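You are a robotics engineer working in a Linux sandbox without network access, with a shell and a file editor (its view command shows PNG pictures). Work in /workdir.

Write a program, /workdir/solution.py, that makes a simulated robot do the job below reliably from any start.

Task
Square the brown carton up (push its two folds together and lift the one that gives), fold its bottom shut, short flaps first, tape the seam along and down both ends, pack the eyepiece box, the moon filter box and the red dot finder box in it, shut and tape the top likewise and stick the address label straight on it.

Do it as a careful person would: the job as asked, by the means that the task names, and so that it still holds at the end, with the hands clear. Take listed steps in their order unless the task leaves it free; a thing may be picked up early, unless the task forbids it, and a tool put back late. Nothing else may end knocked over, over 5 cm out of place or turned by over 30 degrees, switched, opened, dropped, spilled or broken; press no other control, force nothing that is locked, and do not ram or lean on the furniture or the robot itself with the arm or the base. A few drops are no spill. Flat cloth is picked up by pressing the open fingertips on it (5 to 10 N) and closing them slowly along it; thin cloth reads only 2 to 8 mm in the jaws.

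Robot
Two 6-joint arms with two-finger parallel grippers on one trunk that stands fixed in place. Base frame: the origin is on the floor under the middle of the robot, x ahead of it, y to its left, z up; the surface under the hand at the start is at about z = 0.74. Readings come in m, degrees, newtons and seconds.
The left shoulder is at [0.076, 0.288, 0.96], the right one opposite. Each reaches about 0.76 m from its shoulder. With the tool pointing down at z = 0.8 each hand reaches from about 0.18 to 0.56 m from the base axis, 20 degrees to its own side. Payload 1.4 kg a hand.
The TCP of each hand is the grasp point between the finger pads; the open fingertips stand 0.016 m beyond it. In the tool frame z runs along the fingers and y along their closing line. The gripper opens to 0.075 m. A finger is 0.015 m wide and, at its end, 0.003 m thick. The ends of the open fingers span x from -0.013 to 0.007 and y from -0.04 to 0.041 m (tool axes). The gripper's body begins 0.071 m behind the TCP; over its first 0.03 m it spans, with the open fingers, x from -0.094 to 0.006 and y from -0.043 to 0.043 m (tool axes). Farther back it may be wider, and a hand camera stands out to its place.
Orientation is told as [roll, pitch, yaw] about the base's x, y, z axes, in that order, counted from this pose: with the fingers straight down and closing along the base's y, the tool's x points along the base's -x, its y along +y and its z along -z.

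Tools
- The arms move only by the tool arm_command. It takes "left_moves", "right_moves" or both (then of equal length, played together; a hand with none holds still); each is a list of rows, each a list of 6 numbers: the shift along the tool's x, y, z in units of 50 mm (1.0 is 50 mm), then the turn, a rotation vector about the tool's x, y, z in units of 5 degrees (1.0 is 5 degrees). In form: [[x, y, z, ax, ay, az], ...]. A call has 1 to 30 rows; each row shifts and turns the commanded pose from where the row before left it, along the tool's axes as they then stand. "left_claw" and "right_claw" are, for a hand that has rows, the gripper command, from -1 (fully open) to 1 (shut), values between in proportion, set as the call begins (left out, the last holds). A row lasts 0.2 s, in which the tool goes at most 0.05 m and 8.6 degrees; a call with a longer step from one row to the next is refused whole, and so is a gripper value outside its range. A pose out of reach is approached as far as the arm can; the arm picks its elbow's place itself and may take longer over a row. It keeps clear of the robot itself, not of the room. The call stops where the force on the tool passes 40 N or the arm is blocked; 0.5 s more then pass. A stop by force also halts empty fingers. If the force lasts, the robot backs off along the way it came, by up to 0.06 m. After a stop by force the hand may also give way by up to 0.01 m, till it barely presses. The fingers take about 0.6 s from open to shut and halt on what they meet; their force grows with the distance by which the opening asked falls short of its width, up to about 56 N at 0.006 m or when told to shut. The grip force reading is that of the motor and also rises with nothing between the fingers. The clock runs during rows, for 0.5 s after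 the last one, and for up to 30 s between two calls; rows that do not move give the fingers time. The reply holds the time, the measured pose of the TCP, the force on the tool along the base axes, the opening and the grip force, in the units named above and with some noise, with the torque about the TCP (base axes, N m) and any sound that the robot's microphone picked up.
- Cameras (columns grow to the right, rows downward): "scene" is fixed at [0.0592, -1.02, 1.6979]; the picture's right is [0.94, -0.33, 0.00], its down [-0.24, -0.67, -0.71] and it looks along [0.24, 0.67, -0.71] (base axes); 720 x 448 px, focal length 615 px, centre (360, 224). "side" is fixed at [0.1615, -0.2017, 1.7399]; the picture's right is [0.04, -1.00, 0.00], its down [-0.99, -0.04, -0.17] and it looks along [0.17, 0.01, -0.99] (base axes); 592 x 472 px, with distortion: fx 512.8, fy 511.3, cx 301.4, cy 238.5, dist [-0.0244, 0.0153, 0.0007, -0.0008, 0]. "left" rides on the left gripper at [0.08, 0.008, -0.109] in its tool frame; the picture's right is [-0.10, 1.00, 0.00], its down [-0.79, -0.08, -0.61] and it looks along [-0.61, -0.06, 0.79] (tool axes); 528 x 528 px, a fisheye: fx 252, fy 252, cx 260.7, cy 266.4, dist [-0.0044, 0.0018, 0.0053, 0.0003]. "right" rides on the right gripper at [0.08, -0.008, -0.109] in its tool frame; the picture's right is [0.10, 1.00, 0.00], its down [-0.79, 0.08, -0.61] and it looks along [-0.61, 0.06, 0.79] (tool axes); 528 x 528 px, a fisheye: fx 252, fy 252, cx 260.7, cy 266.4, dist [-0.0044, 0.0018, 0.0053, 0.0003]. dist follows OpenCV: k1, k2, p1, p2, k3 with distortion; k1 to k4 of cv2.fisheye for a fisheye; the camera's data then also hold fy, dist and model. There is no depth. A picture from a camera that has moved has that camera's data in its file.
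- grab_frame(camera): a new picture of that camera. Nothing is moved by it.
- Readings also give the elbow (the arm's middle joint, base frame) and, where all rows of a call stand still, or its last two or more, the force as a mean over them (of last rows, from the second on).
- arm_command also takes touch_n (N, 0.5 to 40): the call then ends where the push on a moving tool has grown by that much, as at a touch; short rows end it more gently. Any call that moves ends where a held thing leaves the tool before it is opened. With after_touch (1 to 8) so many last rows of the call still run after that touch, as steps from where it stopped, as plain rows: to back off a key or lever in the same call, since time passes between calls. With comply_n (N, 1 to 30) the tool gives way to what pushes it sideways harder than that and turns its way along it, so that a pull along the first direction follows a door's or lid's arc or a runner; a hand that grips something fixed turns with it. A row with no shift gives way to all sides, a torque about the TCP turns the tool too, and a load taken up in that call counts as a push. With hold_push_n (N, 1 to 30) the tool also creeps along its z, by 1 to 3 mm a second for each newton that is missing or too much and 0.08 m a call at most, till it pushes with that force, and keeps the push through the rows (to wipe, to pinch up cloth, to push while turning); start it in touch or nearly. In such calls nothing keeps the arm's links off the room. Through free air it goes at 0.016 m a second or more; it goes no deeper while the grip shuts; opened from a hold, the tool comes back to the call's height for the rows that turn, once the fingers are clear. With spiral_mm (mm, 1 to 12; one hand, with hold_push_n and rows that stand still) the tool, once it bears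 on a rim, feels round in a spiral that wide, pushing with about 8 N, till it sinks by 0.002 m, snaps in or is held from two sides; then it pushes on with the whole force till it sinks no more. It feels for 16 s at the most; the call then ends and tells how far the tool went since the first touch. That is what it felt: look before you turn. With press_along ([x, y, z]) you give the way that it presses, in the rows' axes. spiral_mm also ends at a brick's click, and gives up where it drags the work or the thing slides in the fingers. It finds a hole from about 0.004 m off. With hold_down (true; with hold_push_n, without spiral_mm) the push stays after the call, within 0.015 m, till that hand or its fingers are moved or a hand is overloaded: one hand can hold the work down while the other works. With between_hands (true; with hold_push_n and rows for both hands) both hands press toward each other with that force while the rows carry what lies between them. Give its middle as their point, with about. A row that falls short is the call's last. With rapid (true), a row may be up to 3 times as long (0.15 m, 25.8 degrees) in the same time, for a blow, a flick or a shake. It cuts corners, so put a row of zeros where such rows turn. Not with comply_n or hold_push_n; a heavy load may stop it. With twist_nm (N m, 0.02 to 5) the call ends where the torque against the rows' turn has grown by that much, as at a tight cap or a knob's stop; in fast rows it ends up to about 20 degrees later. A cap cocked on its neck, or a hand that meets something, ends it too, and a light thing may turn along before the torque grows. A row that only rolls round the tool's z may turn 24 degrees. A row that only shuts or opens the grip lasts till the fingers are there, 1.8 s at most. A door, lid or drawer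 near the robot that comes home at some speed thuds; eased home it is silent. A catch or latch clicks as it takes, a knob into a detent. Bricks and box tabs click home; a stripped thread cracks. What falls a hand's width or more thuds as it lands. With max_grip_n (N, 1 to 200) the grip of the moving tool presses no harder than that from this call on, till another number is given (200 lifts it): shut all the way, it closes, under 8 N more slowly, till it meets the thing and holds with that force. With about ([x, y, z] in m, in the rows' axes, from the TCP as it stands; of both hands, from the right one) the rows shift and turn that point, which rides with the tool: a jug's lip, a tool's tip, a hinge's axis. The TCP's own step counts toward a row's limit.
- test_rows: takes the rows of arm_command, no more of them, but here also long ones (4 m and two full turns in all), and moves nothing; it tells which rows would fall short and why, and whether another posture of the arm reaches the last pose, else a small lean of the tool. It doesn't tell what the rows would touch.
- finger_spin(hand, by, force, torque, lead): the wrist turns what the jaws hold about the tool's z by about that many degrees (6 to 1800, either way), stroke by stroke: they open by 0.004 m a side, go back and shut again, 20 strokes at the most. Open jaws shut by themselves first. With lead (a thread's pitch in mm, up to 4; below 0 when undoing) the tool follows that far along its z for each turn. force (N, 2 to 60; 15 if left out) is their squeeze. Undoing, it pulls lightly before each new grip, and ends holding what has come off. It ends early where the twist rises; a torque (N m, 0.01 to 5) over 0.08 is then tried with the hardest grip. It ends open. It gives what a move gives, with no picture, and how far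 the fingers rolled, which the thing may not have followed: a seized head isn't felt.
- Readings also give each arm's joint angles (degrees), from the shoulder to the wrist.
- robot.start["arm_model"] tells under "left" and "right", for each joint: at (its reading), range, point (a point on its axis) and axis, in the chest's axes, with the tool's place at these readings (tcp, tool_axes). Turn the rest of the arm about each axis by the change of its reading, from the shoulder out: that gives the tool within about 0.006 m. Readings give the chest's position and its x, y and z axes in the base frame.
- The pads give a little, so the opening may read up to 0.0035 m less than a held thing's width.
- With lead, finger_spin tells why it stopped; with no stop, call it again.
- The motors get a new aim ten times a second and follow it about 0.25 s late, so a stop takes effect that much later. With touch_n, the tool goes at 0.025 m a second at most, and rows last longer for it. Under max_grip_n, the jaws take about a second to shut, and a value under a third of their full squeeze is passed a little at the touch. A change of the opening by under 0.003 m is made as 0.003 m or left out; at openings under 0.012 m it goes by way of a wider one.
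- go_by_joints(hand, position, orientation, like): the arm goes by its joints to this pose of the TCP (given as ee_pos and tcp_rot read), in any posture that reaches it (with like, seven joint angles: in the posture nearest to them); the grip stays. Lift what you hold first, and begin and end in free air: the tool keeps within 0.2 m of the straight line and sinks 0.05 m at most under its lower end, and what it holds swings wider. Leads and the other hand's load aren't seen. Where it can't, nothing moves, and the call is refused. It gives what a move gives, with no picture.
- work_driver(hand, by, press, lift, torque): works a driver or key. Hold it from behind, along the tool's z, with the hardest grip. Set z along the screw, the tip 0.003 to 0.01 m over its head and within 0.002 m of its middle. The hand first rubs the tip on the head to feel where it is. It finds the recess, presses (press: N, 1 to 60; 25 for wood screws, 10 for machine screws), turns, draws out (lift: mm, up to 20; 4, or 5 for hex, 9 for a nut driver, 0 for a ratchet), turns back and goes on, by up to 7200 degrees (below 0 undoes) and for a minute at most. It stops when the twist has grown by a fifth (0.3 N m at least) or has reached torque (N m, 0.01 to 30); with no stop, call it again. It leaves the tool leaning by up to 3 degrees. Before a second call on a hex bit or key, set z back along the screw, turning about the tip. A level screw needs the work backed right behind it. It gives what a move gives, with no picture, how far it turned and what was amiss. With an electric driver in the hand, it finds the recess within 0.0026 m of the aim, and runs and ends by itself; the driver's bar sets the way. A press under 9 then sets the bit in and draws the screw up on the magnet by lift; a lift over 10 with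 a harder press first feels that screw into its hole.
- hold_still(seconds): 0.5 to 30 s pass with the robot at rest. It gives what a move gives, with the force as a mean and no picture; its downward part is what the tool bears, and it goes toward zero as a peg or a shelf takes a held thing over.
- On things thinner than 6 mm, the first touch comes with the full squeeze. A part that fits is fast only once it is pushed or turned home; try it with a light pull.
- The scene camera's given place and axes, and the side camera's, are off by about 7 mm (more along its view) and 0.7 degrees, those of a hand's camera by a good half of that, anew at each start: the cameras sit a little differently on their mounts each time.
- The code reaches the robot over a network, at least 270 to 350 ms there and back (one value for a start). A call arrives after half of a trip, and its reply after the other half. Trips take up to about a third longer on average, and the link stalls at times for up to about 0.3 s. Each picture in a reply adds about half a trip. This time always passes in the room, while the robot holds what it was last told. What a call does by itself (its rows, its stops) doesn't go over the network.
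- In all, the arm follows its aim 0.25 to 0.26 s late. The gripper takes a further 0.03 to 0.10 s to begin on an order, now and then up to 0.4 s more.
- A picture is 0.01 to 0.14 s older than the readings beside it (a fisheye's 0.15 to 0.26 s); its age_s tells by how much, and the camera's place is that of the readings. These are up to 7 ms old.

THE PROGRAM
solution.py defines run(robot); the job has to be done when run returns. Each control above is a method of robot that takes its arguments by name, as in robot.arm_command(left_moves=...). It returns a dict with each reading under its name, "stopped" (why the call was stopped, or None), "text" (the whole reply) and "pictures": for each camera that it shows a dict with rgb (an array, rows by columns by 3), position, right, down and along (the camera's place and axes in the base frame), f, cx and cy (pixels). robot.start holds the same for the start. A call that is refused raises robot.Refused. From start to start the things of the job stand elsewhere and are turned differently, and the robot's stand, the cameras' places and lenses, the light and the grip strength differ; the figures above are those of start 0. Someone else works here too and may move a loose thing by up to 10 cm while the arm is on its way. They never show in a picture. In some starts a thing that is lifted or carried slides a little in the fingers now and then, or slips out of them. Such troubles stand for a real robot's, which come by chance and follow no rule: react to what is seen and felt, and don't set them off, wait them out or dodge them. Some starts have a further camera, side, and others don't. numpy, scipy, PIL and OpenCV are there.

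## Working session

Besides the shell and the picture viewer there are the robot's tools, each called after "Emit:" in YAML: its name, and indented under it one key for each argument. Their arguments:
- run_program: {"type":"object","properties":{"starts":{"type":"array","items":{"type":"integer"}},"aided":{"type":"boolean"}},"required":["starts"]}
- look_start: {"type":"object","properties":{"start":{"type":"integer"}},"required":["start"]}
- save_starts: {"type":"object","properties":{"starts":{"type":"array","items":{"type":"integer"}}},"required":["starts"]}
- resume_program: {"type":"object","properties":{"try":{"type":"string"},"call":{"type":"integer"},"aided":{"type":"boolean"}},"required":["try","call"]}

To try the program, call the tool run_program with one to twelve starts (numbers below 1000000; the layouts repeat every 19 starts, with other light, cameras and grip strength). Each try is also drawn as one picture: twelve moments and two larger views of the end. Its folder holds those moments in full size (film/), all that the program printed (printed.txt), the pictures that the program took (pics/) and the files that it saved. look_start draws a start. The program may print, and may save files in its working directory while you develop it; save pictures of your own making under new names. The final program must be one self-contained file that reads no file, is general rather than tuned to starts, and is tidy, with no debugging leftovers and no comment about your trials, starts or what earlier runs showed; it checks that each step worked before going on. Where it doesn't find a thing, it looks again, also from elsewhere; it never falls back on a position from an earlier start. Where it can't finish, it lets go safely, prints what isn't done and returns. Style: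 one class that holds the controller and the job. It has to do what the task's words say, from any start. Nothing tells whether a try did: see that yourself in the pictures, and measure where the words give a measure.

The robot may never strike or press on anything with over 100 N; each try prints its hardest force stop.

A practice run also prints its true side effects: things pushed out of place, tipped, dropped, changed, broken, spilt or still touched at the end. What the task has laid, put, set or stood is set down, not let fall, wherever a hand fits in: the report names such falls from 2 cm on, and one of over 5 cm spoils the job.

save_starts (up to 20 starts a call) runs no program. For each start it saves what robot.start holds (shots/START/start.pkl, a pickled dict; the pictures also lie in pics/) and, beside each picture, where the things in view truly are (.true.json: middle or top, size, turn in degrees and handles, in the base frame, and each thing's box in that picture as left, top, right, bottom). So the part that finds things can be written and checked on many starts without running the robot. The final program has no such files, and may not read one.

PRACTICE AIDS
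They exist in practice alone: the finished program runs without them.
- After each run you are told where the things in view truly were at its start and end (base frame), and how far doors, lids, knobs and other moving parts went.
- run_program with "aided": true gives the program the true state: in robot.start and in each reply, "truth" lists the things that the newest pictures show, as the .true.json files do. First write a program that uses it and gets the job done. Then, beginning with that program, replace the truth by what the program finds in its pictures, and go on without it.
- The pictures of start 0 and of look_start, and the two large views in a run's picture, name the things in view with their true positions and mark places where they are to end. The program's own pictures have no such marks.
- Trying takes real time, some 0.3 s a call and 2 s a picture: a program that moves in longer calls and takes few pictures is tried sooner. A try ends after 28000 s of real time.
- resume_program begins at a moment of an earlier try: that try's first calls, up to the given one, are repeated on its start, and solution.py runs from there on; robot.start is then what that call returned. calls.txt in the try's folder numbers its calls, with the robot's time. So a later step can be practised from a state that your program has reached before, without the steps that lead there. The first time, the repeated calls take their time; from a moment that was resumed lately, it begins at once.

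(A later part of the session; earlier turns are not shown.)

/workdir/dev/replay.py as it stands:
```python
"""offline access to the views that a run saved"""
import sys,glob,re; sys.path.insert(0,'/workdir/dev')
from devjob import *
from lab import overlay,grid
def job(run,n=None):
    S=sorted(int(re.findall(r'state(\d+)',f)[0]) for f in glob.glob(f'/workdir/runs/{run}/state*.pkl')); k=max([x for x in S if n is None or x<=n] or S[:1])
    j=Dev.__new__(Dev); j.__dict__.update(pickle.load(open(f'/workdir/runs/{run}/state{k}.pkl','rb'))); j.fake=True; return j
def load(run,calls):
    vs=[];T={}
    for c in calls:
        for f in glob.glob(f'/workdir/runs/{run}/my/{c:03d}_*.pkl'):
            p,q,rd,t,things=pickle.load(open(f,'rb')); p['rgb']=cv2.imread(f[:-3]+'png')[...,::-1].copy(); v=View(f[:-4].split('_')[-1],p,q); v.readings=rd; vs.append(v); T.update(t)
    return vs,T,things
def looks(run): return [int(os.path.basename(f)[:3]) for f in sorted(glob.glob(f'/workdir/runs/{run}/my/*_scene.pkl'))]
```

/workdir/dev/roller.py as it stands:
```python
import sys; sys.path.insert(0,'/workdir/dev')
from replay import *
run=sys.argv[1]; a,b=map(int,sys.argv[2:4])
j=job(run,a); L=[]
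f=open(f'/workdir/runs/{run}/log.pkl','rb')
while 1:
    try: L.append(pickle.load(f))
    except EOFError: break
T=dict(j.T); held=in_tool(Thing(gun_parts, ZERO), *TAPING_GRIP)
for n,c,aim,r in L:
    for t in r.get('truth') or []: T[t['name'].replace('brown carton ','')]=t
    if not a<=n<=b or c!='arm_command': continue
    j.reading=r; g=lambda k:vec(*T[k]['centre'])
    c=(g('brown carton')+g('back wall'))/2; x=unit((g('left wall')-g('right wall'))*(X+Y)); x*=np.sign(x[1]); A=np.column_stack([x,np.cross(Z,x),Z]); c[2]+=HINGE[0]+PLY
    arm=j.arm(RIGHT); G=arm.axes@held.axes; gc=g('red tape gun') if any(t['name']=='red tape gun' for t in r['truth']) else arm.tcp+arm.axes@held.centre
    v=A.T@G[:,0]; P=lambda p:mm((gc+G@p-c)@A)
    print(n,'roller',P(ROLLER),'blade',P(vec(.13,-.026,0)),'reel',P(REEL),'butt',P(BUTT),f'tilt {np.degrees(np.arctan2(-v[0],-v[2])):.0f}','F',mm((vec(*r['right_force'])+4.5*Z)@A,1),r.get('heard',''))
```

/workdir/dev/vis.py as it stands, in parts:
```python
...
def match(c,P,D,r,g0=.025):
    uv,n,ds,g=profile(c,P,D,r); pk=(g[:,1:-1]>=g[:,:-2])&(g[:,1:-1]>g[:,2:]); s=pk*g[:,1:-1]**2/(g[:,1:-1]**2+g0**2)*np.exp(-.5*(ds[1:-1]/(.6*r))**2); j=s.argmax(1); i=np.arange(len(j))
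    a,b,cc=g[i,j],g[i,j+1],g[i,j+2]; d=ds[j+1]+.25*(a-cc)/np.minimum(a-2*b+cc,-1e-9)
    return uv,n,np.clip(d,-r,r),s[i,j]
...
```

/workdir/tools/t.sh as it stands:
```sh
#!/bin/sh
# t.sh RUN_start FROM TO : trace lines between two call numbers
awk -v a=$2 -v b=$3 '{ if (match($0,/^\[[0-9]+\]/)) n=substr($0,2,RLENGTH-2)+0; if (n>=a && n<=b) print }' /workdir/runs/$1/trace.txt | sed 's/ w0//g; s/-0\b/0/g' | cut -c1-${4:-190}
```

Emit:
run_program:
  starts: [2,5,8,12,17]
  aided: true

```text
start 2: the program ran to its end; ended at 944 s after 445 calls; force stops 0; side effects: none; picture: runs/067_start2/film.png
truly, at the start (base frame, m): brown carton middle [0.363, -0.044, 0.742], turned -88.0 degrees; eyepiece box middle [0.427, 0.162, 0.771], turned 168.0 degrees; brown carton inside top [0.318, -0.045, 0.818], turned -88.0 degrees; moon filter box middle [0.358, 0.176, 0.761], turned 168.0 degrees; red dot finder box middle [0.29, 0.19, 0.769], turned 168.0 degrees; address label middle [0.543, 0.246, 0.815], turned -101.0 degrees; brown carton left wall middle [0.362, -0.014, 0.748], turned to 2.0 degrees (shut 90.0, open 0.0); brown carton left bottom flap middle [0.277, -0.016, 0.748], turned to 0.0 degrees (shut 90.0, open 0.0); brown carton front bottom flap middle [0.274, -0.047, 0.742], turned to 0.0 degrees (shut 90.0, open 0.0); goods board middle [0.358, 0.176, 0.744], turned 168.0 degrees; brown carton back wall middle [0.367, -0.194, 0.751], turned to 178.0 degrees (shut 90.0, open 0.0); brown carton back bottom flap middle [0.278, -0.196, 0.751], turned to 0.0 degrees (shut 90.0, open 0.0); brown carton left top flap middle [0.447, -0.011, 0.748], turned to 0.0 degrees (shut 90.0, open 0.0); brown carton front top flap middle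 [0.452, -0.041, 0.742], turned to 0.0 degrees (shut 90.0, open 0.0); brown carton right wall middle [0.368, -0.224, 0.744], turned to 2.0 degrees (shut 90.0, open 0.0); brown carton right bottom flap middle [0.283, -0.226, 0.744], turned to -0.0 degrees (shut 90.0, open 0.0)
truly, at the end (base frame, m): brown carton middle [0.305, -0.194, 0.866], turned -57.0 degrees; eyepiece box middle [0.427, 0.162, 0.771], turned 168.0 degrees; brown carton inside top [0.369, -0.152, 0.911], turned -57.0 degrees; moon filter box middle [0.358, 0.176, 0.761], turned 168.0 degrees; red dot finder box middle [0.29, 0.19, 0.769], turned 168.0 degrees; address label middle [0.543, 0.246, 0.815], turned -101.0 degrees; brown carton back bottom flap middle [0.413, -0.127, 0.944], turned to 45.2 degrees (shut 90.0, open 0.0); brown carton left bottom flap middle [0.332, -0.096, 0.916], turned to 85.4 degrees (shut 90.0, open 0.0); brown carton front bottom flap middle [0.307, -0.192, 0.955], turned to 3.7 degrees (shut 90.0, open 0.0); brown carton left wall middle [0.312, -0.064, 0.866], turned to 88.6 degrees (shut 90.0, open 0.0); brown carton back wall middle [0.436, -0.113, 0.866], turned to 91.4 degrees (shut 90.0, open 0.0); brown carton right bottom flap middle [0.408, -0.21, 0.915], turned to 87.7 degrees (shut 90.0, open 0.0); brown carton right wall middle [0.429, -0.243, 0.866], turned to 88.6 degrees (shut 90.0, open 0.0); brown carton left top flap middle [0.312, -0.064, 0.782], turned to 0.6 degrees (shut 90.0, open 0.0); brown carton back top flap middle [0.435, -0.113, 0.778], turned to 1.7 degrees (shut 90.0, open 0.0); brown carton front top flap middle [0.304, -0.194, 0.778], turned to -1.1 degrees (shut 90.0, open 0.0)
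truly, parts that move: brown carton left wall turns from 90 (shut) to 0 (open) degrees: 2 at the start, 2 to 135 on the way, 88.6 at the end; brown carton left bottom flap turns from 90 (shut) to 0 (open) degrees: 0 at the start, -0.4 to 145.1 on the way, 85.4 at the end; brown carton front bottom flap turns from 90 (shut) to 0 (open) degrees: 0 at the start, -6.2 to 16.4 on the way, 3.7 at the end; brown carton back wall turns from 90 (shut) to 0 (open) degrees: 178 at the start, 45 to 178 on the way, 91.4 at the end; brown carton back bottom flap turns from 90 (shut) to 0 (open) degrees: 0 at the start, -7.5 to 83.5 on the way, 45.2 at the end; brown carton left top flap turns from 90 (shut) to 0 (open) degrees: 0 at the start, 0 to 0.7 on the way, 0.6 at the end; brown carton front top flap turns from 90 (shut) to 0 (open) degrees: 0 at the start, -3.3 to 7.1 on the way, -1.1 at the end; brown carton right wall turns from 90 (shut) to 0 (open) degrees: 2 at the start, 2 to 135 on the way, 88.6 at the end
Trying to square the carton up: the carton could not be squared.
   at 187
Trying to fold the long bottom flaps: a flap sprang back.
   at 333
Trying to fold the long bottom flaps: a flap sprang back.
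   at 359
Trying to fold the long bottom flaps: a flap sprang back.
   at 383
Trying to fold the long bottom flaps: a flap sprang back.
   at 407
Trying to fold the long bottom flaps: a flap sprang back.
   at 444
UNFINISHED 4 fold the long bottom flaps
stage 3 calls 445 cpu 231 wall 970

start 5: the program ran to its end; ended at 396 s after 218 calls; force stops 0; side effects: none; picture: runs/067_start5/film.png
truly, at the start (base frame, m): brown carton middle [0.406, -0.152, 0.742], turned -72.0 degrees; eyepiece box middle [0.453, 0.121, 0.771], turned 122.0 degrees; brown carton inside top [0.363, -0.166, 0.819], turned -72.0 degrees; moon filter box middle [0.416, 0.18, 0.761], turned 122.0 degrees; red dot finder box middle [0.379, 0.239, 0.769], turned 122.0 degrees; address label middle [0.59, 0.117, 0.815], turned -75.0 degrees; goods board middle [0.416, 0.18, 0.744], turned 122.0 degrees; brown carton left bottom flap middle [0.316, -0.15, 0.748], turned to 0.0 degrees (shut 90.0, open 0.0); brown carton front bottom flap middle [0.321, -0.179, 0.742], turned to -0.0 degrees (shut 90.0, open 0.0); brown carton left wall middle [0.396, -0.123, 0.748], turned to 2.0 degrees (shut 90.0, open 0.0); brown carton back bottom flap middle [0.368, -0.322, 0.751], turned to 0.0 degrees (shut 90.0, open 0.0); brown carton left top flap middle [0.477, -0.097, 0.748], turned to 0.0 degrees (shut 90.0, open 0.0); brown carton front top flap middle [0.49, -0.125, 0.742], turned to -0.0 degrees (shut 90.0, open 0.0); brown carton back wall middle [0.452, -0.295, 0.751], turned to 178.0 degrees (shut 90.0, open 0.0); brown carton right bottom flap middle [0.381, -0.349, 0.744], turned to -0.0 degrees (shut 90.0, open 0.0); label feeder middle [0.616, 0.123,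 0.777], turned -75.0 degrees
truly, at the end (base frame, m): brown carton middle [0.376, -0.187, 0.866], turned -49.0 degrees; eyepiece box middle [0.453, 0.121, 0.771], turned 122.0 degrees; brown carton inside top [0.435, -0.137, 0.911], turned -49.0 degrees; moon filter box middle [0.416, 0.18, 0.761], turned 122.0 degrees; red dot finder box middle [0.379, 0.239, 0.769], turned 122.0 degrees; address label middle [0.59, 0.117, 0.815], turned -75.0 degrees; brown carton front bottom flap middle [0.397, -0.17, 0.945], turned to 43.9 degrees (shut 90.0, open 0.0); red tape gun middle [0.442, -0.476, 0.769], turned 75.0 degrees; brown carton right bottom flap middle [0.477, -0.188, 0.914], turned to 88.1 degrees (shut 90.0, open 0.0); brown carton right wall middle [0.503, -0.217, 0.866], turned to 91.6 degrees (shut 90.0, open 0.0); brown carton front top flap middle [0.377, -0.187, 0.778], turned to 0.1 degrees (shut 90.0, open 0.0); brown carton right top flap middle [0.503, -0.217, 0.782], turned to -0.0 degrees (shut 90.0, open 0.0); brown carton left bottom flap middle [0.389, -0.083, 0.913], turned to 89.7 degrees (shut 90.0, open 0.0); brown carton back bottom flap middle [0.469, -0.102, 0.944], turned to 46.3 degrees (shut 90.0, open 0.0); brown carton left wall middle [0.364, -0.055, 0.866], turned to 91.6 degrees (shut 90.0, open 0.0); brown carton back wall middle [0.49, -0.084, 0.866], turned to 88.4 degrees (shut 90.0, open 0.0)
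truly, parts that move: brown carton left bottom flap turns from 90 (shut) to 0 (open) degrees: 0 at the start, 0 to 151 on the way, 89.7 at the end; brown carton front bottom flap turns from 90 (shut) to 0 (open) degrees: -0 at the start, -3.3 to 79.8 on the way, 43.9 at the end; brown carton left wall turns from 90 (shut) to 0 (open) degrees: 2 at the start, 2 to 135 on the way, 91.6 at the end; brown carton back bottom flap turns from 90 (shut) to 0 (open) degrees: 0 at the start, -5.9 to 84 on the way, 46.3 at the end; brown carton left top flap turns from 90 (shut) to 0 (open) degrees: 0 at the start, 0 to 0.5 on the way, 0.4 at the end; brown carton front top flap turns from 90 (shut) to 0 (open) degrees: -0 at the start, -1.1 to 6.1 on the way, 0.1 at the end; brown carton back wall turns from 90 (shut) to 0 (open) degrees: 178 at the start, 45 to 178 on the way, 88.4 at the end; brown carton right bottom flap turns from 90 (shut) to 0 (open) degrees: -0 at the start, -0 to 146 on the way, 88.1 at the end
Trying to tape the bottom: the gun is no longer where it was.
   at 169
Trying to tape the bottom: the gun is no longer where it was.
   at 181
Trying to tape the bottom: the gun was lost from sight.
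   at 193
Trying to tape the bottom: the gun was lost from sight.
   at 205
Trying to tape the bottom: the gun was lost from sight.
   at 217
UNFINISHED 5 tape the bottom
stage 4 calls 218 cpu 67 wall 418

start 8: the program ran to its end; ended at 429 s after 243 calls; force stops 0; side effects: none; picture: runs/067_start8/film.png
truly, at the start (base frame, m): brown carton middle [0.44, -0.17, 0.742], turned -90.0 degrees; eyepiece box middle [0.428, 0.209, 0.771], turned -180.0 degrees; brown carton inside top [0.395, -0.17, 0.818], turned -90.0 degrees; moon filter box middle [0.358, 0.209, 0.761], turned -180.0 degrees; red dot finder box middle [0.288, 0.209, 0.769], turned -180.0 degrees; address label middle [0.564, 0.11, 0.815], turned -90.0 degrees; goods board middle [0.358, 0.209, 0.744], turned -180.0 degrees; brown carton left bottom flap middle [0.355, -0.14, 0.748], turned to 0.0 degrees (shut 90.0, open 0.0); brown carton front bottom flap middle [0.351, -0.17, 0.742], turned to 0.0 degrees (shut 90.0, open 0.0); brown carton left wall middle [0.44, -0.14, 0.748], turned to 2.0 degrees (shut 90.0, open 0.0); brown carton back bottom flap middle [0.351, -0.32, 0.751], turned to 0.0 degrees (shut 90.0, open 0.0); label feeder middle [0.59, 0.11, 0.777], turned -90.0 degrees; brown carton left top flap middle [0.525, -0.14, 0.748], turned to 0.0 degrees (shut 90.0, open 0.0); brown carton right bottom flap middle [0.355, -0.35, 0.744], turned to -0.0 degrees (shut 90.0, open 0.0); brown carton back wall middle [0.44, -0.32, 0.751], turned to 178.0 degrees (shut 90.0, open 0.0); brown carton front top flap middle [0.529, -0.17, 0.742], turned to 0.0 degrees (shut 90.0, open 0.0)
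truly, at the end (base frame, m): brown carton middle [0.357, -0.188, 0.866], turned -49.0 degrees; eyepiece box middle [0.428, 0.209, 0.771], turned -180.0 degrees; brown carton inside top [0.415, -0.137, 0.911], turned -49.0 degrees; moon filter box middle [0.358, 0.209, 0.761], turned -180.0 degrees; red dot finder box middle [0.288, 0.209, 0.769], turned -180.0 degrees; address label middle [0.564, 0.11, 0.815], turned -90.0 degrees; red tape gun middle [0.46, -0.489, 0.769], turned 0.0 degrees; brown carton back bottom flap middle [0.453, -0.106, 0.943], turned to 47.6 degrees (shut 90.0, open 0.0); brown carton left bottom flap middle [0.37, -0.087, 0.915], turned to 87.3 degrees (shut 90.0, open 0.0); brown carton left wall middle [0.345, -0.058, 0.866], turned to 89.1 degrees (shut 90.0, open 0.0); brown carton front bottom flap middle [0.378, -0.17, 0.944], turned to 44.7 degrees (shut 90.0, open 0.0); brown carton back wall middle [0.474, -0.088, 0.866], turned to 90.9 degrees (shut 90.0, open 0.0); brown carton right bottom flap middle [0.462, -0.189, 0.914], turned to 89.2 degrees (shut 90.0, open 0.0); yellow lead middle [0.613, -0.648, 0.743]; brown carton right wall middle [0.487, -0.218, 0.866], turned to 89.1 degrees (shut 90.0, open 0.0); brown carton right top flap middle [0.486, -0.218, 0.782], turned to 0.1 degrees (shut 90.0, open 0.0)
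truly, parts that move: brown carton left bottom flap turns from 90 (shut) to 0 (open) degrees: 0 at the start, 0 to 144.9 on the way, 87.3 at the end; brown carton front bottom flap turns from 90 (shut) to 0 (open) degrees: 0 at the start, -4.1 to 87.6 on the way, 44.7 at the end; brown carton left wall turns from 90 (shut) to 0 (open) degrees: 2 at the start, 2 to 135 on the way, 89.1 at the end; brown carton back bottom flap turns from 90 (shut) to 0 (open) degrees: 0 at the start, -5 to 83.5 on the way, 47.6 at the end; brown carton left top flap turns from 90 (shut) to 0 (open) degrees: 0 at the start, 0 to 0 on the way, 0 at the end; brown carton right bottom flap turns from 90 (shut) to 0 (open) degrees: -0 at the start, -0 to 149.6 on the way, 89.2 at the end; brown carton back wall turns from 90 (shut) to 0 (open) degrees: 178 at the start, 45 to 178 on the way, 90.9 at the end; brown carton front top flap turns from 90 (shut) to 0 (open) degrees: 0 at the start, -1.2 to 5 on the way, 0.3 at the end
Trying to tape the bottom: the gun is no longer where it was.
   at 167
Trying to tape the bottom: the gun is no longer where it was.
   at 181
Trying to tape the bottom: the gun is no longer where it was.
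   at 194
Trying to tape the bottom: the gun is no longer where it was.
   at 207
Trying to tape the bottom: the gun is no longer where it was.
   at 242
UNFINISHED 5 tape the bottom
stage 4 calls 243 cpu 73 wall 415

start 12: the program ran to its end; ended at 532 s after 274 calls; force stops 0; side effects: parcel is still touched; picture: runs/067_start12/film.png
truly, at the start (base frame, m): brown carton middle [0.366, -0.108, 0.742], turned -74.0 degrees; eyepiece box middle [0.433, 0.285, 0.771], turned -84.0 degrees; brown carton inside top [0.323, -0.12, 0.818], turned -74.0 degrees; moon filter box middle [0.441, 0.215, 0.761], turned -84.0 degrees; red dot finder box middle [0.449, 0.145, 0.769], turned -84.0 degrees; address label middle [0.587, 0.248, 0.815], turned -96.0 degrees; brown carton left bottom flap middle [0.276, -0.101, 0.748], turned to 0.0 degrees (shut 90.0, open 0.0); brown carton front bottom flap middle [0.28, -0.131, 0.742], turned to 0.0 degrees (shut 90.0, open 0.0); brown carton left wall middle [0.358, -0.079, 0.748], turned to 2.0 degrees (shut 90.0, open 0.0); brown carton left top flap middle [0.44, -0.056, 0.748], turned to 0.0 degrees (shut 90.0, open 0.0); brown carton back bottom flap middle [0.321, -0.276, 0.751], turned to 0.0 degrees (shut 90.0, open 0.0); brown carton front top flap middle [0.451, -0.084, 0.742], turned to 0.0 degrees (shut 90.0, open 0.0); brown carton back wall middle [0.406, -0.252, 0.751], turned to 178.0 degrees (shut 90.0, open 0.0); brown carton right bottom flap middle [0.332, -0.304, 0.744], turned to -0.0 degrees (shut 90.0, open 0.0); brown carton right wall middle [0.414, -0.281, 0.744], turned to 2.0 degrees (shut 90.0, open 0.0); brown carton back top flap middle [0.492, -0.228,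 0.751], turned to 0.0 degrees (shut 90.0, open 0.0)
truly, at the end (base frame, m): brown carton middle [0.208, 0.043, 0.862], turned -64.0 degrees; eyepiece box middle [0.433, 0.285, 0.771], turned -84.0 degrees; brown carton inside top [0.273, 0.077, 0.911], turned -64.0 degrees; moon filter box middle [0.441, 0.215, 0.761], turned -84.0 degrees; red dot finder box middle [0.449, 0.145, 0.769], turned -84.0 degrees; address label middle [0.587, 0.248, 0.815], turned -96.0 degrees; brown carton back bottom flap middle [0.316, 0.092, 0.942], turned to 53.0 degrees (shut 90.0, open 0.0); brown carton right bottom flap middle [0.306, 0.014, 0.917], turned to 88.8 degrees (shut 90.0, open 0.0); brown carton front bottom flap middle [0.23, 0.057, 0.937], turned to 52.9 degrees (shut 90.0, open 0.0); brown carton right wall middle [0.325, -0.022, 0.871], turned to 87.4 degrees (shut 90.0, open 0.0); brown carton back wall middle [0.348, 0.105, 0.87], turned to 92.6 degrees (shut 90.0, open 0.0); brown carton left bottom flap middle [0.243, 0.136, 0.911], turned to 88.8 degrees (shut 90.0, open 0.0); brown carton right top flap middle [0.33, -0.023, 0.786], turned to -0.0 degrees (shut 90.0, open 0.0); brown carton left wall middle [0.231, 0.17, 0.862], turned to 87.4 degrees (shut 90.0, open 0.0); brown carton back top flap middle [0.354, 0.104, 0.782], turned to 0.3 degrees (shut 90.0, open 0.0); red tape gun middle [0.444, -0.421, 0.769], turned 45.0 degrees
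truly, parts that move: brown carton left bottom flap turns from 90 (shut) to 0 (open) degrees: 0 at the start, 0 to 147.5 on the way, 88.8 at the end; brown carton front bottom flap turns from 90 (shut) to 0 (open) degrees: 0 at the start, -4 to 90.3 on the way, 52.9 at the end; brown carton left wall turns from 90 (shut) to 0 (open) degrees: 2 at the start, 2 to 135 on the way, 87.4 at the end; brown carton left top flap turns from 90 (shut) to 0 (open) degrees: 0 at the start, 0 to 1.5 on the way, 1.1 at the end; brown carton back bottom flap turns from 90 (shut) to 0 (open) degrees: 0 at the start, -6.3 to 90.3 on the way, 53 at the end; brown carton front top flap turns from 90 (shut) to 0 (open) degrees: 0 at the start, -0.3 to 5.2 on the way, 0.7 at the end; brown carton back wall turns from 90 (shut) to 0 (open) degrees: 178 at the start, 45 to 178 on the way, 92.6 at the end; brown carton right bottom flap turns from 90 (shut) to 0 (open) degrees: -0 at the start, -0 to 142.5 on the way, 88.8 at the end
Trying to tape the bottom: the carton was lost from sight.
   at 237
Trying to tape the bottom: the carton was lost from sight.
   at 246
Trying to tape the bottom: the carton was lost from sight.
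   at 255
Trying to tape the bottom: the carton was lost from sight.
   at 264
Trying to tape the bottom: the carton was lost from sight.
   at 273
UNFINISHED 5 tape the bottom
stage 4 calls 274 cpu 80 wall 561

start 17: the program ran to its end; ended at 100 s after 56 calls; force stops 0; side effects: none; picture: runs/067_start17/film.png
truly, at the start (base frame, m): brown carton middle [0.39, -0.17, 0.742], turned -90.0 degrees; eyepiece box middle [0.393, 0.14, 0.771], turned -153.0 degrees; brown carton inside top [0.345, -0.17, 0.818], turned -90.0 degrees; moon filter box middle [0.331, 0.108, 0.761], turned -153.0 degrees; red dot finder box middle [0.269, 0.076, 0.769], turned -153.0 degrees; address label middle [0.514, 0.11, 0.815], turned -90.0 degrees; goods board middle [0.331, 0.108, 0.744], turned -153.0 degrees; brown carton front bottom flap middle [0.301, -0.17, 0.742], turned to 0.0 degrees (shut 90.0, open 0.0); brown carton left bottom flap middle [0.305, -0.14, 0.748], turned to 0.0 degrees (shut 90.0, open 0.0); brown carton back bottom flap middle [0.301, -0.32, 0.751], turned to 0.0 degrees (shut 90.0, open 0.0); brown carton left wall middle [0.39, -0.14, 0.748], turned to 2.0 degrees (shut 90.0, open 0.0); brown carton back wall middle [0.39, -0.32, 0.751], turned to 178.0 degrees (shut 90.0, open 0.0); label feeder middle [0.54, 0.11, 0.777], turned -90.0 degrees; brown carton right bottom flap middle [0.305, -0.35, 0.744], turned to -0.0 degrees (shut 90.0, open 0.0); brown carton right wall middle [0.39, -0.35, 0.744], turned to 2.0 degrees (shut 90.0, open 0.0); brown carton left top flap middle [0.475, -0.14, 0.748], turned to 0.0 degrees (shut 90.0, open 0.0)
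truly, at the end (base frame, m): brown carton middle [0.344, -0.212, 0.742], turned -97.0 degrees; eyepiece box middle [0.393, 0.14, 0.771], turned -153.0 degrees; brown carton inside top [0.299, -0.206, 0.818], turned -97.0 degrees; moon filter box middle [0.331, 0.108, 0.761], turned -153.0 degrees; red dot finder box middle [0.269, 0.076, 0.769], turned -153.0 degrees; address label middle [0.514, 0.11, 0.815], turned -90.0 degrees; brown carton back bottom flap middle [0.246, -0.275, 0.875], turned to 0.0 degrees (shut 90.0, open 0.0); brown carton left wall middle [0.353, -0.143, 0.809], turned to 59.6 degrees (shut 90.0, open 0.0); brown carton back wall middle [0.334, -0.287, 0.875], turned to 120.4 degrees (shut 90.0, open 0.0); brown carton left top flap middle [0.437, -0.154, 0.809], turned to 0.0 degrees (shut 90.0, open 0.0); brown carton left bottom flap middle [0.268, -0.132, 0.809], turned to 0.0 degrees (shut 90.0, open 0.0); brown carton back top flap middle [0.422, -0.298, 0.875], turned to 0.0 degrees (shut 90.0, open 0.0); brown carton right bottom flap middle [0.241, -0.344, 0.807], turned to -0.0 degrees (shut 90.0, open 0.0); brown carton right wall middle [0.325, -0.355, 0.807], turned to 59.6 degrees (shut 90.0, open 0.0); brown carton front top flap middle [0.432, -0.223, 0.742], turned to 0.2 degrees (shut 90.0, open 0.0); brown carton front bottom flap middle [0.256, -0.2, 0.742], turned to 0.3 degrees (shut 90.0, open 0.0)
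truly, parts that move: brown carton front bottom flap turns from 90 (shut) to 0 (open) degrees: 0 at the start, 0 to 0.3 on the way, 0.3 at the end; brown carton left bottom flap turns from 90 (shut) to 0 (open) degrees: 0 at the start, 0 to 0 on the way, 0 at the end; brown carton back bottom flap turns from 90 (shut) to 0 (open) degrees: 0 at the start, 0 to 0 on the way, 0 at the end; brown carton left wall turns from 90 (shut) to 0 (open) degrees: 2 at the start, 2 to 120.1 on the way, 59.6 at the end; brown carton back wall turns from 90 (shut) to 0 (open) degrees: 178 at the start, 59.9 to 178 on the way, 120.4 at the end; brown carton right bottom flap turns from 90 (shut) to 0 (open) degrees: -0 at the start, -0 to -0 on the way, -0 at the end; brown carton right wall turns from 90 (shut) to 0 (open) degrees: 2 at the start, 2 to 120.1 on the way, 59.6 at the end; brown carton left top flap turns from 90 (shut) to 0 (open) degrees: 0 at the start, 0 to 0 on the way, 0 at the end
Trying to square the carton up: there is no place where the hands can get at the work.
   at 35
Trying to square the carton up: there is no place where the hands can get at the work.
   at 40
Trying to square the carton up: there is no place where the hands can get at the work.
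   at 45
Trying to square the carton up: there is no place where the hands can get at the work.
   at 50
Trying to square the carton up: there is no place where the hands can get at the work.
   at 55
UNFINISHED 1 square the carton up
stage 0 calls 56 cpu 24 wall 132
```

```bash
cd /workdir; cat > tools/s.sh <<'E'
#!/bin/sh
# s.sh RUN_start [FROM TO] : only the summary lines of a trace
awk -v a=${2:-0} -v b=${3:-9999} '{ if (match($0,/^\[[0-9]+\]/)) n=substr($0,2,RLENGTH-2)+0; else if (n>=a && n<=b) print }' /workdir/runs/$1/trace.txt | grep -v "heard: rip" | sed -E "s/'//g; s/: /:/g; s/ guess.*//; s/\{.*(lB|fB|bB|rB|lT|fT|bT|rT).*\}/&/; s/cpu.*//; s/  +/ /g" | cut -c1-${4:-130}
E
chmod +x tools/s.sh; tools/s.sh 067_start2 0 335; echo; tools/s.sh 067_start5 155 200; echo; tools/s.sh 067_start8 150 243; echo; tools/s.sh 067_start12 160 240
```

```text
 survey eye -9,-1 y1 gun -1,4 y1 fee -12,-0 y1 car -6,2 sign 588,-126
== 16 0 t=15 
 16 drag l0.4/t18a60c76 r0.4/t18a-30c-76
 track 24 sc60 at 344,-144,746 y-100 err -5,0,-0 y0.8 W2/2 fl 0,0,0,0 {}
 24 drag l0.2/t18a120c104 r0.2/t9a-30c-75
 track 32 sc54 at 335,-148,746 y-100 err -4,-1,-0 y0.3 W2/2 fl 0,0,0,0 {}
 32 push_f l3.7/t30a80c170 r1.2/t6a-100c170
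 track 43 sc55 at 343,-132,749 y-100 err -6,-2,2 y0.8 W4/2 fl 0,0,0,0 {}
 43 drag l0.2/t18a90c180 r0.2/t9a-30c-75
 track 50 sc56 at 328,-150,749 y-100 err -7,-3,2 y0.9 W4/2 fl 0,0,0,0 {}
 50 push_f l2.6/t30a80c170 r1.2/t6a-100c170
 track 61 sc51 at 335,-135,748 y-100 err -9,-3,2 y1.8 W4/2 fl 0,0,0,0 {}
 61 drag l0.2/t18a90c180 r0.2/t9a-30c-75
 track 68 sc52 at 332,-149,748 y-101 err -7,-3,2 y1.2 W4/2 fl 0,0,0,0 {}
 68 push_f l2.8/t30a79c169 r1.2/t6a-101c169
 track 79 sc51 at 340,-134,746 y-101 err -7,-2,-0 y1.9 W2/2 fl 0,0,0,0 {}
 79 drag l0.2/t18a90c180 r0.2/t9a-30c-75
 track 86 sc54 at 331,-148,746 y-100 err -7,-2,-0 y1.0 W2/2 fl 0,0,0,0 {}
 86 push_f l3.4/t30a80c170 r1.2/t6a-100c170
 track 97 sc57 at 338,-134,747 y-101 err -5,-2,1 y1.3 W3/2 fl 0,0,0,0 {}
 97 drag l0.2/t18a90c180 r0.2/t9a-30c-75
 track 104 sc56 at 331,-149,747 y-100 err -6,-4,1 y1.1 W3/2 fl 0,0,0,0 {}
 104 push_f l2.8/t30a80c170 r1.2/t6a-100c170
 track 115 sc54 at 338,-134,748 y-101 err -6,-1,1 y1.4 W3/2 fl 0,0,0,0 {}
 115 drag l0.2/t18a90c180 r0.2/t9a-30c-75
 track 122 sc53 at 330,-149,748 y-100 err -9,-3,1 y1.0 W3/2 fl 0,0,0,0 {}
 122 push_f l2.9/t30a80c170 r1.2/t6a-100c170
 track 133 sc51 at 338,-133,746 y-100 err -8,-3,-0 y1.8 W2/2 fl 0,0,0,0 {}
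 133 drag l0.2/t18a90c180 r0.2/t9a-30c-75
 track 140 sc51 at 330,-149,746 y-100 err -8,-3,-0 y0.8 W2/2 fl 0,0,0,0 {}
 140 push_f l2.8/t30a80c170 r1.2/t6a-100c170
 track 151 sc55 at 339,-134,749 y-101 err -6,-5,2 y1.0 W4/2 fl 0,0,0,0 {}
 151 drag l0.3/t18a90c180 r0.2/t9a-30c-75
 track 158 sc56 at 329,-150,749 y-100 err -6,-5,2 y0.6 W4/2 fl 0,0,0,0 {}
 158 push_f l2.6/t30a80c170 r1.2/t6a-100c170
 track 169 sc57 at 337,-135,749 y-101 err -6,-5,3 y0.8 W4/2 fl 0,0,0,0 {}
 169 drag l0.3/t18a90c180 r0.2/t9a-30c-75
 track 176 sc57 at 329,-150,749 y-100 err -7,-6,3 y1.2 W4/2 fl 0,0,0,0 {}
 176 push_f l2.7/t30a80c170 r1.2/t6a-100c170
 track 187 sc56 at 336,-136,749 y-100 err -6,-4,3 y0.6 W5/2 fl 0,0,0,0 {}
 let go at 187
 track 192 sc57 at 336,-136,749 y-101 err -7,-4,3 y0.5 W5/2 fl 0,0,0,0 {}
 192 drag l0.3/t18a90c180 r0.2/t9a-30c-75
 track 199 sc56 at 331,-149,749 y-100 err -7,-6,3 y0.6 W5/2 fl 0,0,0,0 {}
 199 push_f l2.7/t30a80c170 r1.2/t6a-100c170
 track 210 sc52 at 337,-133,748 y-103 err -7,-2,2 y0.2 W4/2 fl 0,0,0,0 {}
 210 drag l0.3/t18a90c180 r0.2/t9a-30c-75
 track 217 sc56 at 330,-148,748 y-98 err -7,-3,2 y0.4 W4/2 fl 0,0,0,0 {}
 217 push_f l3.6/t30a89c172 r1.2/t6a-98c172
 track 229 sc52 at 323,-196,809 y-97 err -5,1,-1 y0.7 W61/62 fl 0,0,0,0 {}
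 229 overbe l0.4/t54a90c180 r2.4/t5a173c-97
 track 238 sc52 at 329,-177,818 y-97 err -5,-3,-0 y0.1 W87/85 fl 0,0,0,0 {}
== 238 1 t=625 
 238 stand_ l3.7/t28a-0c-0 r0.5/t27a150c-93
 track 254 sc57,21 at 407,-111,866 y128 err -6,-0,0 y0.1 W82/82 fl 1,2,0,0 {}
== 254 2 t=661 
 254 bend l1.0/t27a170c-147 r0.9/t54a-101c-131
 track 270 sc55 at 414,-115,866 y128 err -1,1,0 y1.3 W84/87 fl 2,49,-2,1 {lB:48}
 270 bend r7.9/t54a-135c-135 l0.2/t54a68c-148
 > stopped in row 1 (right hand):the arm was blocked; the commanded pose is now the measured one
 track 291 sc53 at 406,-115,866 y128 err -4,-3,0 y0.3 W88/90 fl -0,50,-1,31 {lB:48, rB:33}
 291 bend l0.6/t36a160c-176 r4.6/t45a-103c-126
 track 311 sc54 at 401,-107,866 y127 err -5,0,0 y0.3 W88/87 fl 0,93,-3,84 {lB:86, rB:87}
== 311 3 t=755 
 311 bend l0.2/t63a105c171 r0.2/t27a-130c-44
 track 333 sc54 at 387,-126,866 y124 err -4,-3,0 y0.8 W89/89 fl 16,95,-3,84 {lB:85, bB:17, rB:87}
 let go at 333
 > right hand out of reach, approached as far as the arm can:row 3 (row 3:joint 4 at its end (1 is at the shoulder); short by 0.01
 > right hand out of reach, approached as far as the arm can:row 2 (row 2:joint 4 at its end (1 is at the shoulder); short by 0.01

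 find 165 gun sc54 at 441,-474,769 y76 err -1,2,0 y1.0
 165 take r2.4/t10a-180c-0
 stayed False 169 gun sc42 at 441,-474,769 y76 err -1,2,0 y1.0
 let go at 169
 track 174 sc58 at 433,-136,866 y131 err -0,-0,0 y-0.4 W92/92 fl 47,89,43,86 {lB:90, fB:44, bB:46, rB:88}
 find 177 gun sc48 at 441,-474,769 y75 err -1,2,0 y-0.0
 177 take r0.4/t10a-180c-0
 stayed False 181 gun sc50 at 441,-474,769 y75 err -1,2,0 y-0.0
 let go at 181
 track 186 sc61 at 433,-135,866 y131 err -0,1,0 y-0.5 W92/92 fl 46,87,43,88 {lB:90, fB:44, bB:46, rB:88}
 find 193 gun sc41 at 441,-474,769 y75 err -1,2,0 y-0.0
 let go at 193
 track 198 sc63 at 433,-136,866 y131 err -0,-1,0 y-0.2 W92/92 fl 46,89,44,85 {lB:90, fB:44, bB:46, rB:88}

 track 159 sc61 at 425,-133,866 y131 err 0,-5,0 y0.3 W89/90 fl 46,101,41,87 {lB:87, fB:45, bB:45, rB:89}
== 159 4 t=311 
 find 162 gun sc58 at 464,-486,769 y-0 err 4,3,0 y-0.4
 162 take r1.3/t0a-180c180
 stayed False 167 gun sc39 at 464,-486,769 y-0 err 4,3,0 y-0.4
 let go at 167
 track 172 sc65 at 424,-132,866 y131 err -1,-4,0 y0.0 W90/90 fl 46,97,44,87 {lB:87, fB:45, bB:45, rB:89}
 find 175 gun sc62 at 465,-487,769 y0 err 5,2,0 y0.4
 175 take r1.3/t0a-180c180
 stayed False 181 gun sc38 at 465,-487,769 y0 err 5,2,0 y0.4
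 let go at 181
 track 186 sc61 at 424,-132,866 y131 err -1,-4,0 y-0.0 W90/90 fl 46,97,44,87 {lB:87, fB:45, bB:45, rB:89}
 find 189 gun sc61 at 465,-487,769 y0 err 5,2,0 y0.5
 189 take r1.3/t0a-180c180
 stayed False 194 gun sc41 at 465,-487,769 y0 err 5,2,0 y0.5
 let go at 194
 track 199 sc60 at 424,-132,866 y131 err -0,-4,0 y-0.0 W90/90 fl 45,98,42,88 {lB:87, fB:45, bB:45, rB:89}
 find 202 gun sc61 at 465,-487,769 y0 err 5,2,0 y0.4
 202 take r1.3/t0a-180c180
 stayed False 207 gun sc39 at 465,-487,769 y0 err 5,2,0 y0.4
 let go at 207
 track 212 sc53 at 424,-132,866 y131 err -0,-4,0 y-0.0 W90/90 fl -1,98,41,87 {lB:87, fB:45, bB:45, rB:89}
 212 bend l0.2/t63a105c171 r0.1/t18a-120c-89
 track 233 sc59 at 415,-141,866 y132 err -0,-3,0 y0.8 W89/89 fl 47,98,44,87 {lB:87, fB:45, bB:48, rB:89}
 find 236 gun sc60 at 465,-487,769 y1 err 5,2,0 y0.5
 236 take r1.3/t0a-180c180
 stayed False 242 gun sc40 at 465,-487,769 y1 err 5,2,0 y0.5
 let go at 242
UNFINISHED 5 tape the bottom

 track 172 sc64 at 422,-129,866 y131 err -2,1,0 y-0.0 W88/88 fl 50,87,46,88 {lB:88, fB:46, bB:50, rB:88}
 find 175 gun sc62 at 450,-401,769 y-1 err -4,2,0 y0.0
 175 take r2.2/t0a-180c180
 stayed True 179 gun sc60 at 450,-401,769 y-1 err -4,2,0 y0.0
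 184 put rinf/t0a72c180
 find 194 gun sc66 at 440,-419,769 y44 err -4,2,0 y-0.6
 194 take r0.5/t10a-180c-0
 stayed True 200 gun sc73 at 440,-419,769 y44 err -4,2,0 y-0.6
 204 lay_ta r1.4/t10a179c-0 l1.4/t30a131c131
 212 lay_ta l0.5/t63a105c171
 > heard:snap
 222 put rinf/t10a179c-0
 track 237 sc21,21 at 422,-129,866 y131 err 144,-203,0 y15.0 W88/87 fl 90,90,90,90 {lB:89, fB:53, bB:53, rB:89}
 let go at 237
```

```bash
cd /workdir; tools/t.sh 067_start2 32 40 170; tools/t.sh 067_start2 217 225 170; echo; tools/t.sh 067_start2 311 329 170; echo; python dev/roller.py 067_start12 205 223;  tools/t.sh 067_start12 205 223 | grep -o '^\[[0-9]*\]\||l [^|]*\|[a-zA-Z]*=[-0-9,]*' | tr '\n' ' '
```

```text
[33] 84 travel |l 365,48,780 e2,-2,5 F0,-1,1 |r 299,-338,780 e3,1,2 F1,1,1 
[34] 86 feel |l 363,54,749 e2,-3,7 F-1,0,1 |r 297,-339,756 e2,1,5 F0,1,6 
[35] 88 push_f |l 366,49,749 e4,10,3 F-2,5,2 |r 303,-307,756 e-12,-27,-1 F-4,-7,2 C=357,-58,742,-100,0
[36] 92 push_f |l 372,40,753 e28,83,-64 F3,24,1 |r 304,-303,778 e-20,-90,-30 F-4,-24,1 C=362,-59,750,-101,3
[37] 94 push_f |l 373,49,750 e16,34,-19 F4,8,1 |r 305,-286,855 e-22,-56,-8 F-4,-15,3 C=363,-51,771,-102,16
[38] 97 push_f |l 371,53,749 e10,-1,6 F2,1,3 |r 303,-312,756 e3,-1,4 F2,0,3 C=363,-56,742,-101,0
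[39] 98 push_f |l 372,76,764 e0,-1,-5 F2,-2,-1 |r 301,-333,776 e-3,2,-3 F0,0,0 
[40] 102 travel |l 376,1,921 e1,3,-11 F1,1,-1 |r 325,-210,980 e0,-3,-6 F-1,0,-1 
  track 43 sc55 at 343,-132,749 y-100 err -6,-2,2 y0.8 W4/2 fl 0,0,0,0 {} guess 8,16,3 y-1
  43 drag l0.2/t18a90c180 r0.2/t9a-30c-75
[218] 582 travel |l 358,48,780 e1,-2,4 F0,-1,0 |r 301,-339,784 e3,1,1 F0,0,0 
[219] 583 feel |l 354,54,749 e-1,-3,7 F0,0,3 |r 300,-340,756 e3,1,1 F0,0,2 
[220] 586 push_f |l 355,43,751 e-2,6,2 F0,4,6 |r 304,-314,756 e-2,-33,2 F0,-10,6 C=349,-64,742,-98,0
[221] 590 push_f |l 356,35,755 e19,84,-69 F4,24,-2 |r 304,-310,774 e-11,-91,-29 F-5,-24,1 W=9
[222] 592 push_f |l 356,41,751 e10,32,-18 F4,9,0 |r 308,-277,853 e-13,-39,-6 F-1,-9,6 W=43
[223] 596 push_f |l 341,-50,753 e2,4,-5 F1,1,0 |r 319,-205,879 e-8,-8,-2 F-1,-2,0 C=335,-162,748,-99,3 W=122
[224] 598 push_f |l 337,-45,752 e-4,1,-7 F2,-1,0 |r 296,-353,876 e1,1,-3 F-1,0,1 C=333,-162,742,-98,0 W=62
[225] 600 push_f |l 335,-24,768 e-2,-1,-5 F2,-2,-2 |r 294,-373,894 e0,3,-7 F0,0,0 

[312] 759 travel |l 469,-48,1028 e2,1,10 F0,0,1 w30 |r 305,-167,973 e-7,-2,2 F1,-1,1 
[313] 761 settle |l 469,-49,1000 e3,1,10 F0,0,1 w30 |r 304,-165,944 e-10,-2,0 F0,0,1 
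[314] 762 settle |l 468,-49,996 e4,1,4 F1,-2,1 w30 |r 314,-162,948 e-12,-2,-6 F-1,-1,-1 
[315] 764 settle |l 467,-49,996 e4,0,0 F0,0,0 w30 |r 317,-162,949 e-11,-2,-6 F-1,0,-2 
[316] 765 bend |l 443,-61,988 e24,8,0 F5,2,-1 w30 |r 331,-150,955 e-25,-15,-18 F-3,-4,-1 fB=4 bB=7 W=88
[317] 767 bend |l 437,-69,985 e39,9,18 F4,5,4 w30 |r 330,-152,955 e-28,-16,-23 F-1,-3,0 C=339,-154,866,-53,90 bB=13 bT=0
[318] 768 bend |l 433,-76,985 e39,9,20 F5,2,4 w30 |r 325,-157,953 e-23,-12,-14 F-4,-2,0 C=335,-158,866,-54,90 fT=4
[319] 770 bend |l 431,-84,984 e43,6,28 F7,2,5 w30 |r 321,-159,948 e-21,-9,-8 F-3,-2,1 C=331,-161,866,-56,90
[320] 771 bend |l 428,-86,983 e49,7,35 F7,3,5 w30 |r 319,-160,942 e-27,-14,-17 F-4,-2,0 
[321] 772 bend |l 425,-89,981 e55,6,42 F7,5,6 w30 |r 318,-160,942 e-31,-16,-20 F-5,-3,0 C=328,-163,866,-56,90 bB=15 fT=7
[322] 773 bend |l 419,-94,979 e58,3,49 F6,3,6 w30 |r 317,-161,943 e-35,-18,-22 F-5,-4,0 bB=22
[323] 775 bend |l 416,-96,973 e55,1,64 F4,5,7 w30 |r 318,-160,943 e-37,-19,-24 F-7,-3,0 bB=30
[324] 776 bend |l 418,-100,971 e55,-3,73 F2,5,11 w30 |r 321,-160,944 e-38,-21,-25 F-6,-3,-3 C=330,-164,866,-58,90 bB=32 fT=2
[325] 777 bend |l 420,-101,970 e53,-8,81 F3,4,10 w30 |r 321,-159,947 e-38,-23,-26 F-6,-4,-2 
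[326] 778 bend |l 420,-100,970 e53,-10,75 F3,1,8 w30 |r 320,-158,948 e-39,-24,-27 F-4,-4,-1 
[327] 779 bend |l 420,-100,970 e54,-13,72 F6,0,7 w30 |r 320,-157,950 e-39,-25,-27 F-4,-3,-2 
[329] 784 bend |l 444,-68,1019 e0,-2,-7 F2,-1,0 w30 |r 302,-169,968 e-8,-2,-7 F0,0,-1 C=326,-164,866,-57,90 fB=1 bB=17

205 roller -142,0,-57 blade -168,0,-50 reel -220,1,36 butt -225,2,214 tilt -10 F -1,-1,2 
206 roller -142,0,-56 blade -168,0,-49 reel -220,1,37 butt -225,2,215 tilt -10 F -1,-0,2 
207 roller -144,-0,-57 blade -170,-0,-50 reel -222,0,36 butt -225,2,214 tilt -10 F 0,1,2 
208 roller -144,-0,-57 blade -170,-0,-50 reel -222,1,36 butt -225,2,214 tilt -10 F 1,0,1 
209 roller -144,-1,-57 blade -170,-0,-50 reel -221,1,36 butt -225,2,214 tilt -10 F 0,-0,1 
210 roller -117,7,-64 blade -143,7,-57 reel -197,6,27 butt -207,5,205 tilt -12 F -10,-1,1 
211 roller -117,15,-18 blade -140,17,-5 reel -169,16,91 butt -130,4,265 tilt 4 F -8,-1,1 rip
212 roller -120,18,-29 blade -146,15,-21 reel -193,1,67 butt -187,-19,244 tilt -7 F -1,-2,2 rip
213 roller -120,17,-29 blade -145,14,-21 reel -192,0,67 butt -187,-20,244 tilt -7 F -2,-2,1 
214 roller -154,13,-40 blade -165,7,-17 reel -132,5,79 butt -3,28,199 tilt 39 F -1,0,1 snap
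215 roller -155,12,-40 blade -165,6,-17 reel -133,4,79 butt -3,28,199 tilt 39 F -0,1,2 
216 roller -155,12,-40 blade -165,6,-16 reel -133,4,79 butt -3,28,199 tilt 39 F -1,0,1 
217 roller -160,13,-39 blade -170,7,-15 reel -137,4,80 butt -6,24,199 tilt 39 F -1,0,2 
218 roller -125,-1,-17 blade -135,-3,8 reel -98,6,101 butt 39,36,211 tilt 43 F -1,0,1 
219 roller -180,19,-57 blade -187,17,-32 reel -138,17,56 butt 14,25,148 tilt 50 F -1,-0,3 
220 roller -166,6,-58 blade -181,4,-36 reel -168,3,64 butt -61,14,205 tilt 28 F 0,-1,-1 
221 roller -108,-4,26 blade -118,-7,51 reel -84,3,145 butt 48,38,259 tilt 41 F -1,-0,-1 
222 roller -106,-1,28 blade -116,-3,53 reel -81,7,146 butt 52,43,259 tilt 41 F 0,-1,0 
223 roller -514,-91,-93 blade -495,-72,-93 reel -493,29,-92 butt -577,186,-90 tilt -88 F 1,0,1 
[205] |l 378,-78,1008 e0,1,1 F-1,3,0 w72  G=567,-293,994,133,90 [206] |l 378,-78,1008 e0,1,1 F-1,1,-1 w72  [207] |l 378,-78,1009 e0,1,2 F-3,2,-1 w72  [208] |l 374,-74,941 e14,-16,43 F0,0,11 w71  fB=86 bB=82 [209] |l 372,-73,933 e35,-42,73 F1,0,20 w55  C=364,-180,866,-48,90 fB=90 bB=89 rB=90 [210] |l 372,-73,934 e35,-41,74 F-1,0,20 w55  G=548,-281,985,136,89 [211] |l 372,-72,934 e35,-41,74 F-2,2,21 w54  G=517,-257,1048,-82,87 [212] |l 376,-77,1016 e-2,2,0 F-3,4,-1 w54  C=309,-112,866,-55,90 G=483,-220,1024,176,83 bB=52 fB=53 rB=88 [213] |l 453,-3,1003 e-1,-1,-7 F3,-1,2  [214] |l 453,-2,1003 e0,0,-7 F1,-1,0  C=218,34,862,-64,87 G=323,-31,1022,-56,83 bB=50 [215] |l 416,-35,1002 e0,1,-7 F2,0,0  [216] |l 416,-35,1004 e-2,2,-14 F0,0,-1  [217] |l 406,-24,915 e24,-24,64 F2,-3,16  C=217,30,864,-61,89 G=324,-34,1022,-57,83 W=89 rB=90 bB=90 bT=-5 fT=5 [218] |l 406,-24,915 e24,-24,64 F4,-3,16  G=303,1,1041,-51,90 [219] |l 406,-24,915 e24,-24,64 F4,-4,15  G=318,-34,992,-59,87 fB=76 [220] |l 406,-24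,915 e24,-24,64 F4,-2,17  G=348,-61,1011,-57,88 fB=53 [221] |l 401,-22,911 e19,-22,61 F4,-2,16  C=207,41,864,-64,88 G=292,19,1086,-49,90 [222] |l 457,-2,1015 e-2,1,2 F-2,0,-1  C=214,41,866,-64,90 bB=74 W=87 bT=0 [223] |l 457,-2,1015 e-1,1,2 F-3,0,-1  C=208,43,862,-64,87 G=438,-418,829,45,1 bB=53 
```

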